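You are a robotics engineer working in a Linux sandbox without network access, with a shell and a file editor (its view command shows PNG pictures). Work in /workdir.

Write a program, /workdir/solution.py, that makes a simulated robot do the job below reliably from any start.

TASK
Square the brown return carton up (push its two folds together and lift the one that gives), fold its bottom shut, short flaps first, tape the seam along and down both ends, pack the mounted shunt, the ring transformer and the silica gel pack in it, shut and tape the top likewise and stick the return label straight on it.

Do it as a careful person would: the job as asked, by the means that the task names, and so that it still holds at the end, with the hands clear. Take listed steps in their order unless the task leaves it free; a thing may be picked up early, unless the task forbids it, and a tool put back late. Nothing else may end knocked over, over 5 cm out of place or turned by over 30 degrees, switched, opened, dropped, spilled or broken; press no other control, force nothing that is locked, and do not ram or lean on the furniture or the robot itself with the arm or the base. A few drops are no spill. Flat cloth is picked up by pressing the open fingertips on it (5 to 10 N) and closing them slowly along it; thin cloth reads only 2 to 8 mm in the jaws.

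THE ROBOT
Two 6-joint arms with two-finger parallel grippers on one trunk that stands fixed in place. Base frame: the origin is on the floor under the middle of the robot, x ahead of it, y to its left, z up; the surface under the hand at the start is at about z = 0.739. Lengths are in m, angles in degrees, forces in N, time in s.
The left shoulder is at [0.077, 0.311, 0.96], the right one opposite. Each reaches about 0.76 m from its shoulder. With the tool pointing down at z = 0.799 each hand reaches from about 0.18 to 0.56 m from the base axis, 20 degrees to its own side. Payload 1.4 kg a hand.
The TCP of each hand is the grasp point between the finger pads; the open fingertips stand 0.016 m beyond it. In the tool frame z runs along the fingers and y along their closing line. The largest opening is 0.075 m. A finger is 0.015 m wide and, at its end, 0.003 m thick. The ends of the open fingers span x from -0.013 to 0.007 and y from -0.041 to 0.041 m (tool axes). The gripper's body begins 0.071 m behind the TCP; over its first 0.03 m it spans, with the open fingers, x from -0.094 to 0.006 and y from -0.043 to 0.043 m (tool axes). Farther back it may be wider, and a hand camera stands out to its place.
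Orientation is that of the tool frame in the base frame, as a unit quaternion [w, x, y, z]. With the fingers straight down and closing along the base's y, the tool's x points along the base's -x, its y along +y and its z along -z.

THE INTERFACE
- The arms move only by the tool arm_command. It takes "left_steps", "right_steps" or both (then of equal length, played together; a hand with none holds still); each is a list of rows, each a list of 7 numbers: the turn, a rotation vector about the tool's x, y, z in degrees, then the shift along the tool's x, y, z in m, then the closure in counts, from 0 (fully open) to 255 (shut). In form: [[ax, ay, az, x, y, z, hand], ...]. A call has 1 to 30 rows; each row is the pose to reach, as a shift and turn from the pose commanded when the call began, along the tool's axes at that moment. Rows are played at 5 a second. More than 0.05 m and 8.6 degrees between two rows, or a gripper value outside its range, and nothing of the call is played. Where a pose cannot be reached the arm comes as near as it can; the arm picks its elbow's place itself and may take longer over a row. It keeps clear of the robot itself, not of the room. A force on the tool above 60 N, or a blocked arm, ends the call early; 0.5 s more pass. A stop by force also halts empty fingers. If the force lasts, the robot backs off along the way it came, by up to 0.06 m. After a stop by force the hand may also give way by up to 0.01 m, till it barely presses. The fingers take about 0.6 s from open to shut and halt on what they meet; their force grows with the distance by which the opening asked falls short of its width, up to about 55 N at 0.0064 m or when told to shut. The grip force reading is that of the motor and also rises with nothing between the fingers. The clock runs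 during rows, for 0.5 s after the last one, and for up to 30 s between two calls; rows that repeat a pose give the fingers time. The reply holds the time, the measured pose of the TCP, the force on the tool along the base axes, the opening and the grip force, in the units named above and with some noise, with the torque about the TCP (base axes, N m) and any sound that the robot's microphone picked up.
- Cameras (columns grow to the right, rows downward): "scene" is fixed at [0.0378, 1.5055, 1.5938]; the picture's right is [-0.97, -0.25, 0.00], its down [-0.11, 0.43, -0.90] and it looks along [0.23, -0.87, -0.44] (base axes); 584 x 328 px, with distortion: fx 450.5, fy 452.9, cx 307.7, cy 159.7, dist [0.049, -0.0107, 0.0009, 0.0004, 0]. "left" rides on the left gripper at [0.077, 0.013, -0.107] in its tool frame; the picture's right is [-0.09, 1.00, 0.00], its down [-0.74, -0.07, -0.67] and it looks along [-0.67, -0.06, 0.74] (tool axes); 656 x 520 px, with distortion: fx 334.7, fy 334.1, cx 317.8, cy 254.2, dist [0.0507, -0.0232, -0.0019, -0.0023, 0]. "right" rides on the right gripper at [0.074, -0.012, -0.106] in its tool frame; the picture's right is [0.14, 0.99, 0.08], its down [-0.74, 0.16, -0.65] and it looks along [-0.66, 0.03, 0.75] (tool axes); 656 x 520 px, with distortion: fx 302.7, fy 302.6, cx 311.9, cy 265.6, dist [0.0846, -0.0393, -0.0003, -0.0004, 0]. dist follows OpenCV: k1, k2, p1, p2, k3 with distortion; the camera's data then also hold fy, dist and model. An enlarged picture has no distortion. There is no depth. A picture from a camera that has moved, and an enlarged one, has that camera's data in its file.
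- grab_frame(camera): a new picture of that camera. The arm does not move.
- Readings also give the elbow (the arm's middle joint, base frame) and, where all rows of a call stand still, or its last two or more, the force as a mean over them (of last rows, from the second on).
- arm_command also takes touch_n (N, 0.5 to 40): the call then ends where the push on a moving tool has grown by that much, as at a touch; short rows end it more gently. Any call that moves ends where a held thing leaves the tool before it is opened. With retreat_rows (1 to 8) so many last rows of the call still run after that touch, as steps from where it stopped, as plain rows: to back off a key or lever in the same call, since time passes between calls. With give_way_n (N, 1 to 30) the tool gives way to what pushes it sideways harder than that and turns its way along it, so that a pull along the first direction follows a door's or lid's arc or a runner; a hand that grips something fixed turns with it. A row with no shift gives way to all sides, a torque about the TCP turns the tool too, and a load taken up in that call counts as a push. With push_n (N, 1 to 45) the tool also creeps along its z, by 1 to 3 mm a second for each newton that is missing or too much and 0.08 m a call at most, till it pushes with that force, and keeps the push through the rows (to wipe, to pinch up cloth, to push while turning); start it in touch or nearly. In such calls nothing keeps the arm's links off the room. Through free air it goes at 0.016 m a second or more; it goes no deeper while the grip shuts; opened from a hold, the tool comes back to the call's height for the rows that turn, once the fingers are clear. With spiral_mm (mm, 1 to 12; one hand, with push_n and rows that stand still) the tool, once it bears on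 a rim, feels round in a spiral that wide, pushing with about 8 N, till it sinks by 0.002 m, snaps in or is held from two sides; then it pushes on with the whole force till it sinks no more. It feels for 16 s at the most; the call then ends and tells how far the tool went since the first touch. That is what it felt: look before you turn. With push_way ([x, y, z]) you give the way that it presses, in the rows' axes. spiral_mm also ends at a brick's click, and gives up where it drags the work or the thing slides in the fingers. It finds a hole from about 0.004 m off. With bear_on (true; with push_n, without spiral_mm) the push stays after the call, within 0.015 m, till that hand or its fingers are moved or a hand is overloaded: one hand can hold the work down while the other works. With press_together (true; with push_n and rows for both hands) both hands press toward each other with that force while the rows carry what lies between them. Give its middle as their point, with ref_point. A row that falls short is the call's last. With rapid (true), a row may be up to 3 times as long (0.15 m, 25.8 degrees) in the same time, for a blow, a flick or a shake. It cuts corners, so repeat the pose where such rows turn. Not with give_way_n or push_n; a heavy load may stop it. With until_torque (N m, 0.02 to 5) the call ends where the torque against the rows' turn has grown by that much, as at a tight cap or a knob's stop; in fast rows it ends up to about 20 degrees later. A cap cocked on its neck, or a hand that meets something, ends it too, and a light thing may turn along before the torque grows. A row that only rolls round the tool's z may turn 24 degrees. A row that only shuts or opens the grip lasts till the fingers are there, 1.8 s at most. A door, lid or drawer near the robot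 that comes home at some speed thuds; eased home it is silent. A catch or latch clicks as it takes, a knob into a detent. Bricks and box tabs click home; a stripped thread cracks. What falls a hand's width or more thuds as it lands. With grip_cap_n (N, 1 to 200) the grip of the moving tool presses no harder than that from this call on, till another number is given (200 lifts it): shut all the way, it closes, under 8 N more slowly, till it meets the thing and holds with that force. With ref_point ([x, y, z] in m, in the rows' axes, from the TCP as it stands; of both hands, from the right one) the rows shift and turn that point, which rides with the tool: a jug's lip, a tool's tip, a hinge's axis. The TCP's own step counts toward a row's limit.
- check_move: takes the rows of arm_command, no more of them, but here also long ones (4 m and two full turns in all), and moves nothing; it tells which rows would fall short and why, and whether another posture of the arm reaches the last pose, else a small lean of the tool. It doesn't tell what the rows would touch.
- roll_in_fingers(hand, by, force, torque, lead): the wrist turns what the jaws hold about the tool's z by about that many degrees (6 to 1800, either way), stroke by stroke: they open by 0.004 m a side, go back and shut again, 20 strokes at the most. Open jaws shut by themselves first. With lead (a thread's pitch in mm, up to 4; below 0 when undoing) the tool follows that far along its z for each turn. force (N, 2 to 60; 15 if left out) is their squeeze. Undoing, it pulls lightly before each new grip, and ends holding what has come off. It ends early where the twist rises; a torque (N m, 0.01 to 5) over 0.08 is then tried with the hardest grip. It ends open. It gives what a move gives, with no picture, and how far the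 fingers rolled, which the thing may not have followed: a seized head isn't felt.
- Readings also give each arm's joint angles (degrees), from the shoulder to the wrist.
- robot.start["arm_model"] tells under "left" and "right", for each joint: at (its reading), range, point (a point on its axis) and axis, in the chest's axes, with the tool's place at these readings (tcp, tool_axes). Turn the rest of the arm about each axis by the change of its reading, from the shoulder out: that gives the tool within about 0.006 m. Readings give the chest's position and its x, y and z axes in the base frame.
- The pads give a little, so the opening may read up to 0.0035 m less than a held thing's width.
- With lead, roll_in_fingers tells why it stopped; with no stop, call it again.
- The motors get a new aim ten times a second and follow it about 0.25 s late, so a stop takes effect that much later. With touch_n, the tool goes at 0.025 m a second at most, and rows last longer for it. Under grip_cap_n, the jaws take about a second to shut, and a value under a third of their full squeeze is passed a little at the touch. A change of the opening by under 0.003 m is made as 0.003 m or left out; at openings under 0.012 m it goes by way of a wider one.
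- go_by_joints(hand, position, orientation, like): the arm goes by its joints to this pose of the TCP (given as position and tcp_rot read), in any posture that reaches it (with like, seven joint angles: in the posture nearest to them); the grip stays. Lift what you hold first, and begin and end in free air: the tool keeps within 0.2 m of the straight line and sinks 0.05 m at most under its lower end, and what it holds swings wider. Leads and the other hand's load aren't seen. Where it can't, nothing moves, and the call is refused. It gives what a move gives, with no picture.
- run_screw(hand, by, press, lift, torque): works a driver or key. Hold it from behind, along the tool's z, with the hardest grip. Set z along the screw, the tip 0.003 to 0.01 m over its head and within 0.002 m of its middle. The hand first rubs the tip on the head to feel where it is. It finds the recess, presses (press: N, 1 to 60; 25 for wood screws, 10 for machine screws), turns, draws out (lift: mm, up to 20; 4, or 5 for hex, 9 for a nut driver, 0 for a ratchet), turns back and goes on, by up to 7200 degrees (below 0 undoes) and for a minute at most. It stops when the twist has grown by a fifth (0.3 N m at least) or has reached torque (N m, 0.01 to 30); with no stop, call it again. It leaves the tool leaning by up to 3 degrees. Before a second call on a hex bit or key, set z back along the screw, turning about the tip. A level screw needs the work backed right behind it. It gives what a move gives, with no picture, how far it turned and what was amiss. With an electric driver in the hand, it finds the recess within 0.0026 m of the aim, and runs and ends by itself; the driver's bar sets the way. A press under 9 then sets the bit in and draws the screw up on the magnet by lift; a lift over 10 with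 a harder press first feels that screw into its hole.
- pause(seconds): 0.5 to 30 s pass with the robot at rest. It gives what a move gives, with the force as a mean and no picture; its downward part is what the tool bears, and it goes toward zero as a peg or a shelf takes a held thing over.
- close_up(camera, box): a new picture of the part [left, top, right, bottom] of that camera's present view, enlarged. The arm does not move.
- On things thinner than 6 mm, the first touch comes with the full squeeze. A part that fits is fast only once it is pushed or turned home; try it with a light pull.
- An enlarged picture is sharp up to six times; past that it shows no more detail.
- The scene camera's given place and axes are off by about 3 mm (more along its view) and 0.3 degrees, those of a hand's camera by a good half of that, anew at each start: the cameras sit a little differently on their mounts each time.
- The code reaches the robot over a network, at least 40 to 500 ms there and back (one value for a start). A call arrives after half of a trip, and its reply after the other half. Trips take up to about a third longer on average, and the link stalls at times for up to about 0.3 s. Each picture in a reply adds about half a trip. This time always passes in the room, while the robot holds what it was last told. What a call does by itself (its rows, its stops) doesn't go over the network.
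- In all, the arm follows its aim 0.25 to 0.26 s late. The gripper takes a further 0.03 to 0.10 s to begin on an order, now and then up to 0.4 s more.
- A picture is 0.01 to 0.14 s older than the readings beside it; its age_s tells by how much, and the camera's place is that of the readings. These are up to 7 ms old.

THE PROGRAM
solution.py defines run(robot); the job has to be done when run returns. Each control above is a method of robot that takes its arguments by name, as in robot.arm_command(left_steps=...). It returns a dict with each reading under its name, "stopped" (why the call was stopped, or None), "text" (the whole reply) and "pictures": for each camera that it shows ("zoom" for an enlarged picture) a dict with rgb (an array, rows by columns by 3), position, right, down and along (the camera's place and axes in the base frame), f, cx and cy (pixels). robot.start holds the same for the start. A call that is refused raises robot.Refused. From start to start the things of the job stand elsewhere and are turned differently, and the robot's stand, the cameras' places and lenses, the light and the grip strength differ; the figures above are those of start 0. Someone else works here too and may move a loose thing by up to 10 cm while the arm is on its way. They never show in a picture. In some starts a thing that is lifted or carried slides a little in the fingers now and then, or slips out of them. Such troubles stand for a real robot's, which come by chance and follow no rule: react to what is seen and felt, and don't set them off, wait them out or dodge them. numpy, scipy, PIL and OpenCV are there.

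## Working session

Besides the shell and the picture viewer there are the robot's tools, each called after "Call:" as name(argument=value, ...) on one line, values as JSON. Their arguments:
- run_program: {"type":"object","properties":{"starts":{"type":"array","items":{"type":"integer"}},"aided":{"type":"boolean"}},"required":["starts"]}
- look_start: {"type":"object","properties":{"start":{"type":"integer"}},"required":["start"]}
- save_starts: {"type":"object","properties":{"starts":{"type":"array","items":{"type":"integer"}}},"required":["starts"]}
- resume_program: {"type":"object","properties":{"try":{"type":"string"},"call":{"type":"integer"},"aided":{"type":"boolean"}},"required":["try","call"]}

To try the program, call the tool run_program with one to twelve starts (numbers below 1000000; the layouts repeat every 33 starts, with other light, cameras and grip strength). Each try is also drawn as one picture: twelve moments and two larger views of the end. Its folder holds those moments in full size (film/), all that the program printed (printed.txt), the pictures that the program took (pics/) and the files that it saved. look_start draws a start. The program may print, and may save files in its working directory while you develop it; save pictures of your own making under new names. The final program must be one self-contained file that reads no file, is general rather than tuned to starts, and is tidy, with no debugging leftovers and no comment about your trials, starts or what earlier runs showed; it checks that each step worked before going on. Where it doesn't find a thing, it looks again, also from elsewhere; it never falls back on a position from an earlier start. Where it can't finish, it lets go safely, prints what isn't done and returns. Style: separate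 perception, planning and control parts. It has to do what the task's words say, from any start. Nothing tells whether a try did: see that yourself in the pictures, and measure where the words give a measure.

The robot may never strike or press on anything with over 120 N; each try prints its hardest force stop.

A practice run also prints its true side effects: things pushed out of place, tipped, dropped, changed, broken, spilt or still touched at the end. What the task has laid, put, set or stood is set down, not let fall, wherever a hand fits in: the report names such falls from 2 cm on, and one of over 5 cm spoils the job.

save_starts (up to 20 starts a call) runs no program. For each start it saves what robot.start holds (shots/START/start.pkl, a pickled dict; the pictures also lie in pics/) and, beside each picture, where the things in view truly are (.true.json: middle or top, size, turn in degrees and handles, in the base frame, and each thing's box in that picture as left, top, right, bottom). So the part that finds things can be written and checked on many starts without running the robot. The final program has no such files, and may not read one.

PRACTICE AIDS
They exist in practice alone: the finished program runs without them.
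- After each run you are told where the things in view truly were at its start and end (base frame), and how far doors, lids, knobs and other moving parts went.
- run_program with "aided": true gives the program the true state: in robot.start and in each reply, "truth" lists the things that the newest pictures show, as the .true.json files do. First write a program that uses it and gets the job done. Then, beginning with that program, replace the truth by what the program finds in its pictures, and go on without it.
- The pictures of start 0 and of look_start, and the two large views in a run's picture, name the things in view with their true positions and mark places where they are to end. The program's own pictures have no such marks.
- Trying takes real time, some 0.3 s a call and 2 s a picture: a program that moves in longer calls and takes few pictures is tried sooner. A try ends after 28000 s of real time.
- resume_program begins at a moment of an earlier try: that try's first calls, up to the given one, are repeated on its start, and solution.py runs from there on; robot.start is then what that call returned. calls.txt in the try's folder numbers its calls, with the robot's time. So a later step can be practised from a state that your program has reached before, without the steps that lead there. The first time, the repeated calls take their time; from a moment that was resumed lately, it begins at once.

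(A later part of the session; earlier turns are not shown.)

```bash
cd /workdir && wc -l src/*.py
```

```text
   188 src/a_geometry.py
   260 src/b_models.py
   253 src/c_vision.py
   303 src/d_finding.py
   124 src/e_planning.py
   499 src/f_plans.py
   282 src/g_control.py
   202 src/h_workcell.py
   140 src/i_handling.py
   314 src/j_carton.py
   105 src/k_job.py
  2670 total
```

```bash
cd /workdir && cat src/j_carton.py
```

```text
# ======================================================================== control: working on the carton

CARTON_WEIGHT = 1.3


def approach(cell, hand, pose, opening):
    """Bring a hand to the carton with its fingers this far apart."""
    cell.bot.grip(hand, closure(opening))
    cell.travel(hand, pose)
    cell.check_carton(hand)


def drag_flat(cell, target, force=5.0):
    bot, carton = cell.bot, cell.carton
    turn = wrap(heading(target.pose.R[:, 0]) - heading(carton.pose.R[:, 0]))
    share = min(1, 50 / max(abs(turn), 1))
    place = carton.middle + share * (target.middle - carton.middle)
    ways = plan_drag(cell, place, share * turn, force)
    for hand, way in ways.items():
        approach(cell, hand, way[0], 0)
    bot.move({hand: [way[1], Step(way[1], force=-force * Z), *way[2:6], Step(way[5], force=0 * Z), way[6]]
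              for hand, way in ways.items()}, pace=0.008)
    cell.expect(carton.moved(carton.slide(place, share * turn)))


def lay_flat_ready(cell):
    """Make room, and slide the flat carton to where both hands can square it."""
    target = plan_flat_place(cell)
    for _ in range(5):
        clear_zone(cell, flat_zone(cell.carton, target) + work_zone(cell))
        near = norm(cell.carton.middle - target.middle) < 0.025 and cell.carton.pose.angle_to(target.pose) < 10
        if near and squaring_margin(cell, cell.carton) > 4:
            return
        drag_flat(cell, target)
    raise Failure('the flat carton does not slide into place')


def open_walls(cell):
    """The left fingertip stops the carton while the right one pushes the far fold toward it and lifts it."""
    bot, carton = cell.bot, cell.carton
    stop, lifter = plan_squaring(carton)
    inward = carton.pose.R[:, 1]
    for hand, pose, opening in (('right', lifter, FULL_OPENING), ('left', stop, 0)):
        bot[hand].carry()
        approach(cell, hand, pose + 0.04 * Z, opening)
    cell.doubts = [Carton(carton.pose, opening) for opening in (30, 60, 85)]
    bot.go('left', stop, pace=0.006)
    bot.settle('left')
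    bot.go('left', stop + 0.014 * inward, pace=0.003)
    bot.touch('left', unit(0.4 * inward - Z), 0.03)
    bot['left'].bearing = True
    bot.go('left', Step(bot['left'].pose, force=-8 * Z))
    bot.go('right', lifter, pace=0.006)
    bot.settle('right')
    bot.go('right', *fold_arc(carton, lifter, range(2, 21, 3)), pace=0.004, hold=0)
    bot.go('right', *fold_arc(carton, lifter, range(23, 141, 3)), pace=0.009, hold=12)
    bot.go('right', *fold_arc(carton, lifter, range(137, 66, -4)), pace=0.012)
    bot.go('left', Step(bot['left'].goal, force=0 * Z))
    bot['left'].bearing = False
    bot.move({'left': [bot['left'].goal - 0.04 * inward + 0.03 * Z], 'right': [bot['right'].goal + 0.02 * (Z + carton.pose.R[:, 0])]})
    cell.expect(cell.doubts[-1])


def square_up(cell):
    if cell.carton.opening < 20:
        lay_flat_ready(cell)
        open_walls(cell)
    if cell.carton.opening < 65:
        raise Failure('the carton did not open')


def pinch(cell, hand, way, opening):
    """Take a flap between the fingers."""
    approach(cell, hand, way[0], opening)
    cell.bot.go(hand, way[1], pace=0.009)
    if cell.bot.grip(hand, SHUT) < 0.0012:
        raise Failure('the fingers missed the flap')


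def carry_by_flap(cell, hand, way, motion, weight):
    """Pinch a flap, take the carton along a way and let go."""
    bot, arm, before = cell.bot, cell.bot[hand], cell.carton
    cell.rest(OTHER[hand])
    pinch(cell, hand, way, 0.042)
    arm.carry(weight=weight, middle=way[1].local(before.middle))
    cell.doubts = [before.moved(motion)]
    bot.go(hand, *way[2:-2], pace=0.012)
    bot.go(hand, way[-2], pace=0.006)
    arm.carry()
    bot.go(hand, way[-2])
    bot.grip(hand, closure(0.032))
    bot.go(hand, way[-1])
    cell.expect(cell.doubts[0])


def tip_over(cell, force=5.0):
    bot, before = cell.bot, cell.carton
    plans, left, motion = plan_tip_over(cell, force)
    for hand, (way, pad) in plans.items():
        bot[hand].carry(point=pad)
        approach(cell, hand, way[0], FULL_OPENING)
    for hand, (way, _) in plans.items():
        bot.settle(hand, way[1] + 0.005 * SIDE[hand] * left)
    cell.doubts = [before.moved(motion).resting(cell.table)]
    for stages, share, pace in (([1], 0, .01), ([1], 1, .01), ([2], 1, .008), ([3, 4, 5, 6], 1, .012), ([7], 1, .006), ([7, 8], 0, .015)):
        bot.move({hand: [Step(way[k], force=-SIDE[hand] * share * force * left + 0.5 * Z * (1 < k < 5)) for k in stages]
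                  for hand, (way, _) in plans.items()}, pace=pace)
    cell.expect(cell.doubts[0])


def set_up(cell, end, yaw):
    """Stand the carton on the work spot, with this end up and its seam at this heading."""
    place = cell.spot + TAPING_SHIFT * (yaw == ASLANT)
    for _ in range(5):
        carton = cell.carton
        for arm in cell.bot.arms.values():
            arm.carry()
        if carton.upper_end is None:
            carry_by_flap(cell, *plan_stand_up(cell, end, (yaw, yaw - 10, yaw + 15, yaw + 30, yaw + 45, yaw + 60)), CARTON_WEIGHT)
        elif carton.upper_end != end:
            tip_over(cell)
        elif norm((carton.middle - place)[:2]) > 0.027 or abs(wrap(heading(carton.pose.R[:, 0]) - yaw, 180)) > 6:
            lifted = not cell.packed
            carry_by_flap(cell, *plan_turn(cell, place, yaw, 0.018 * lifted), CARTON_WEIGHT * lifted)
        else:
            return
    raise Failure('the carton does not stand where it should')


def bend(cell, hand, push, force, limit=16.0):
    """Fold a flap with as much force as it turns out to need, crease it and let it come back. The other hand holds against."""
    bot, arm, holder = cell.bot, cell.bot[hand], cell.bot[OTHER[hand]]
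    arm.carry(point=TIP)
    approach(cell, hand, push.step(push.first, gap=0.03).pose, push.opening)
    held_at, held_goal, aim = holder.pose(TIP), holder.goal, push.first + 15

    def go(*rows):
        steps = [push.step(*row) for row in rows]
        bot.move({hand: steps, holder.hand: [Step(held_goal, force=-step.force * [1, 1, 0]) for step in steps]}, pace=0.008)

    go((push.first,), (aim, 0.8 * force, push.first + 5))
    for _ in range(20):
        angle, radius = push.read(arm, (holder.pose(TIP) - held_at) * [1, 1, 0])
        if angle > push.last - 7 or radius < 0.025 or force >= limit:
            break
        force = float(np.clip(force + 0.13 * (aim - angle), 2, limit))
        aim = min(angle + 17, push.last)
        go(((angle + aim) / 2, force, angle), (aim, force, (angle + aim) / 2))
    bot.pause(2.5)
    go(*[(a, share * force, a) for a, share in zip(np.linspace(1, 0.55, 6) * aim, (.7, .5, .35, .2, 0, 0))])
    bot.go(hand, arm.goal + 0.03 * Z)


def fold_short_flaps(cell, end):
    """One hand holds the near long flap while the other folds; first the flap whose push squares the walls."""
    for _ in range(4):
        set_up(cell, end, ACROSS)
        carton = cell.carton
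        first = (carton.side(-X, (0, 2)) + (1 if carton.opening < 90 else 3)) % 4
        sides = [side for side in (first, 4 - first) if carton.upper_flaps()[side] < 70]
        if not sides:
            return
        hand, push, way = plan_short_flap(cell, sides[0])
        pinch(cell, OTHER[hand], way, 0.04)
        cell.bot[OTHER[hand]].carry(point=way[1].local(push.hinge + 0.04 * Z))
        bend(cell, hand, push, 4.5)
        cell.bot[OTHER[hand]].carry()
        cell.bot.grip(OTHER[hand], closure(0.035))
        cell.bot.go(OTHER[hand], way[0])
        cell.expect(Carton(carton.pose, 88, carton.folded(sides[:1], 88).flaps))
    raise Failure('the short flaps do not stay folded')


def fold_long_flaps(cell, end):
    """One hand backs the opposite wall while the other folds; first the far flap."""
    for _ in range(4):
        if cell.carton.standing_sides():
            set_up(cell, end, ASLANT)
        carton = cell.carton
        far = carton.side(X + Y, (0, 2))
        sides = [side for side in (far, 2 - far) if carton.upper_flaps()[side] < 42]
        if not sides:
            return
        hand, push, way = plan_long_flap(cell, sides[0])
        approach(cell, OTHER[hand], way[0], LONG_FLAP_OPENINGS[OTHER[hand]])
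        cell.bot.settle(OTHER[hand], way[1])
        bend(cell, hand, push, 5.0)
        cell.bot.go(OTHER[hand], way[0])
        cell.expect(carton.folded(sides[:1], 52))
    raise Failure('the long flaps do not stay folded')


def hold_shut(cell, force=15.0):
    bot = cell.bot
    opening = np.clip(WIDTH + 0.03 - 2 * FLAP * sind(cell.carton.upper_flaps()[::2].min()), 0.06, FULL_OPENING)
    bot['left'].carry(point=TIP)
    way = plan_hold(cell, opening, force)
    approach(cell, 'left', way[0], opening)
    bot.settle('left')
    for pose, share in ((way[1], 0.3), (way[2], 0.7), (way[2], 1)):
        bot.go('left', Step(pose, force=-share * force * Z), pace=0.006)
    if bot['left'].pose.p[2] > way[2].p[2] + 0.015:
        raise Failure('the flaps do not go down')
    cell.carton, cell.doubts = cell.carton.folded(range(4), 90), [cell.carton]


class Taping:
    """Guides the gun's roller in the seam's frame, while the left hand holds against its push."""

    def __init__(self, cell, gun):
        self.cell, self.bot, self.gun = cell, cell.bot, gun
        self.seam, self.offset, self.force = seam_of(cell.carton), np.zeros(3), 0.0

    def roll(self, x, z, tilt, way=np.zeros(3), tries=3):
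        """Go to a place, pressing one way; with more than one try, correct what is left across that way."""
        arm, left, free = self.bot['right'], self.bot['left'], way == 0
        force = self.force * self.seam.R @ way
        for _ in range(tries):
            ways = {'right': [Step(self.seam * (gun_at(x, z, tilt) + self.offset * free) * self.gun.grip, force=force)]}
            if norm((left.force + force)[:2]) > 0.1:
                ways['left'] = [Step(left.goal, force=left.force * Z - force * [1, 1, 0])]
            self.bot.move(ways, pace=0.005)
            error = ([x, 0, z] - self.seam.local(arm.pose(arm.point))) * free
            if norm(error) < 0.004 or tries == 1:
                break
            self.offset = np.clip(self.offset + 0.7 * error, -0.02, 0.02)
        check_hold(self.cell, self.gun)

    def press(self, x, z, tilt, way):
        """Press harder and harder till the tape is heard to come off the roll."""
        self.bot.sounds = ''
        for self.force in (5.0, 6.5, 8.0):
            self.roll(x, z, tilt, way, 1)
            if 'rip' in self.bot.sounds:
                break
        self.force += 1

    def round_edge(self, *places):
        """The roller eases off and goes round an edge in the air."""
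        self.roll(*places[0], tries=1)
        self.offset = np.zeros(3)
        for place in places[1:]:
            self.roll(*place, tries=3 if place is places[-1] else 1)

    def up_the_wall(self):
        self.cell.travel('right', self.seam * gun_at(-.155, -.05, 0) * self.gun.grip)
        self.roll(-.133, -TAPE_DOWN, 0)
        self.press(-.125, -TAPE_DOWN, 0, X)
        self.roll(-.125, -.014, 0, X)
        self.round_edge((-.126, -.014, 0), (-.132, .018, 0), (-.1, .016, 0))
        self.press(-.1, .011, 0, -Z)
        self.roll(-.04, .011, 0, -Z, 1)

    def along_the_seam(self):
        self.roll(.06, .011, 20, -Z)
        self.roll(.098, .011, 20, -Z)

    def down_the_wall(self):
        self.round_edge((.098, .012, 20), (.11, .022, FAR_TILT), (.136, .018, FAR_TILT), (.132, -.016, FAR_TILT))
        self.press(.125, -.016, FAR_TILT, -X)
        self.roll(.125, -TAPE_DOWN, FAR_TILT, -X)

    def cut(self):
        self.bot.sounds = ''
        for tilt in (41, 36, 31, 26, 21):
            self.roll(.125, -TAPE_DOWN, tilt, -X, 1)
            if 'snap' in self.bot.sounds:
                break
        self.roll(.125, -TAPE_DOWN, 36, tries=1)
        self.roll(.15, -.05, 40, tries=1)


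def lift_off(cell, hand, shift):
    cell.bot.go(hand, Step(cell.bot[hand].goal, force=0 * Z), cell.bot[hand].goal + shift)


def steady(cell, pose, force=13.0):
    """The left fingertip holds the carton down."""
    cell.travel('left', pose + 0.04 * Z)
    cell.bot.go('left', pose + 0.005 * Z)
    cell.bot.settle('left')
    cell.bot.go('left', Step(pose, force=-3 * Z), Step(pose, force=-force * Z))


def is_taped(cell, views):
    seam, along = seam_of(cell.carton), np.linspace(-1, 1, 12)
    views = views + [cell.watch('right', seam([-.11, 0, -.02]), 0.3, seam.R @ [-.7, .4, .6])]
    stretches = [vectors(0.1 * along, 0, 0.001)] + [vectors(s * (LENGTH / 2 + CARD), 0, 0.012 * along - 0.024) for s in (-1, 1)]
    shares = [taped_share(views, cell.carton, seam(points + 0.012 * Y)) for points in stretches]
    return cell.carton.upper_flaps()[::2].min() > 80 and all(share is None or share > 0.7 for share in shares)


def tape_seam(cell):
    bot, gun = cell.bot, cell.things[GUN]
    grips = Grips(gun)
    fetch(cell, gun, grips, taping_scores(grips))
    hold_shut(cell)
    taping = Taping(cell, gun)
    steadying = plan_steady(cell, taping.seam, gun.grip, 13.0)
    taping.up_the_wall()
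    lift_off(cell, 'left', taping.seam.R @ [0.04, 0, 0.04])
    bot.grip('left', SHUT)
    cell.rest('left')
    taping.along_the_seam()
    steady(cell, steadying)
    taping.down_the_wall()
    taping.cut()
    lift_off(cell, 'left', 0.04 * Z)
    cell.rest('left')
    put(cell, gun, plan_putting(cell, gun))
    if not is_taped(cell, cell.see_carton()):
        raise Failure('the tape does not cover the seam')
```

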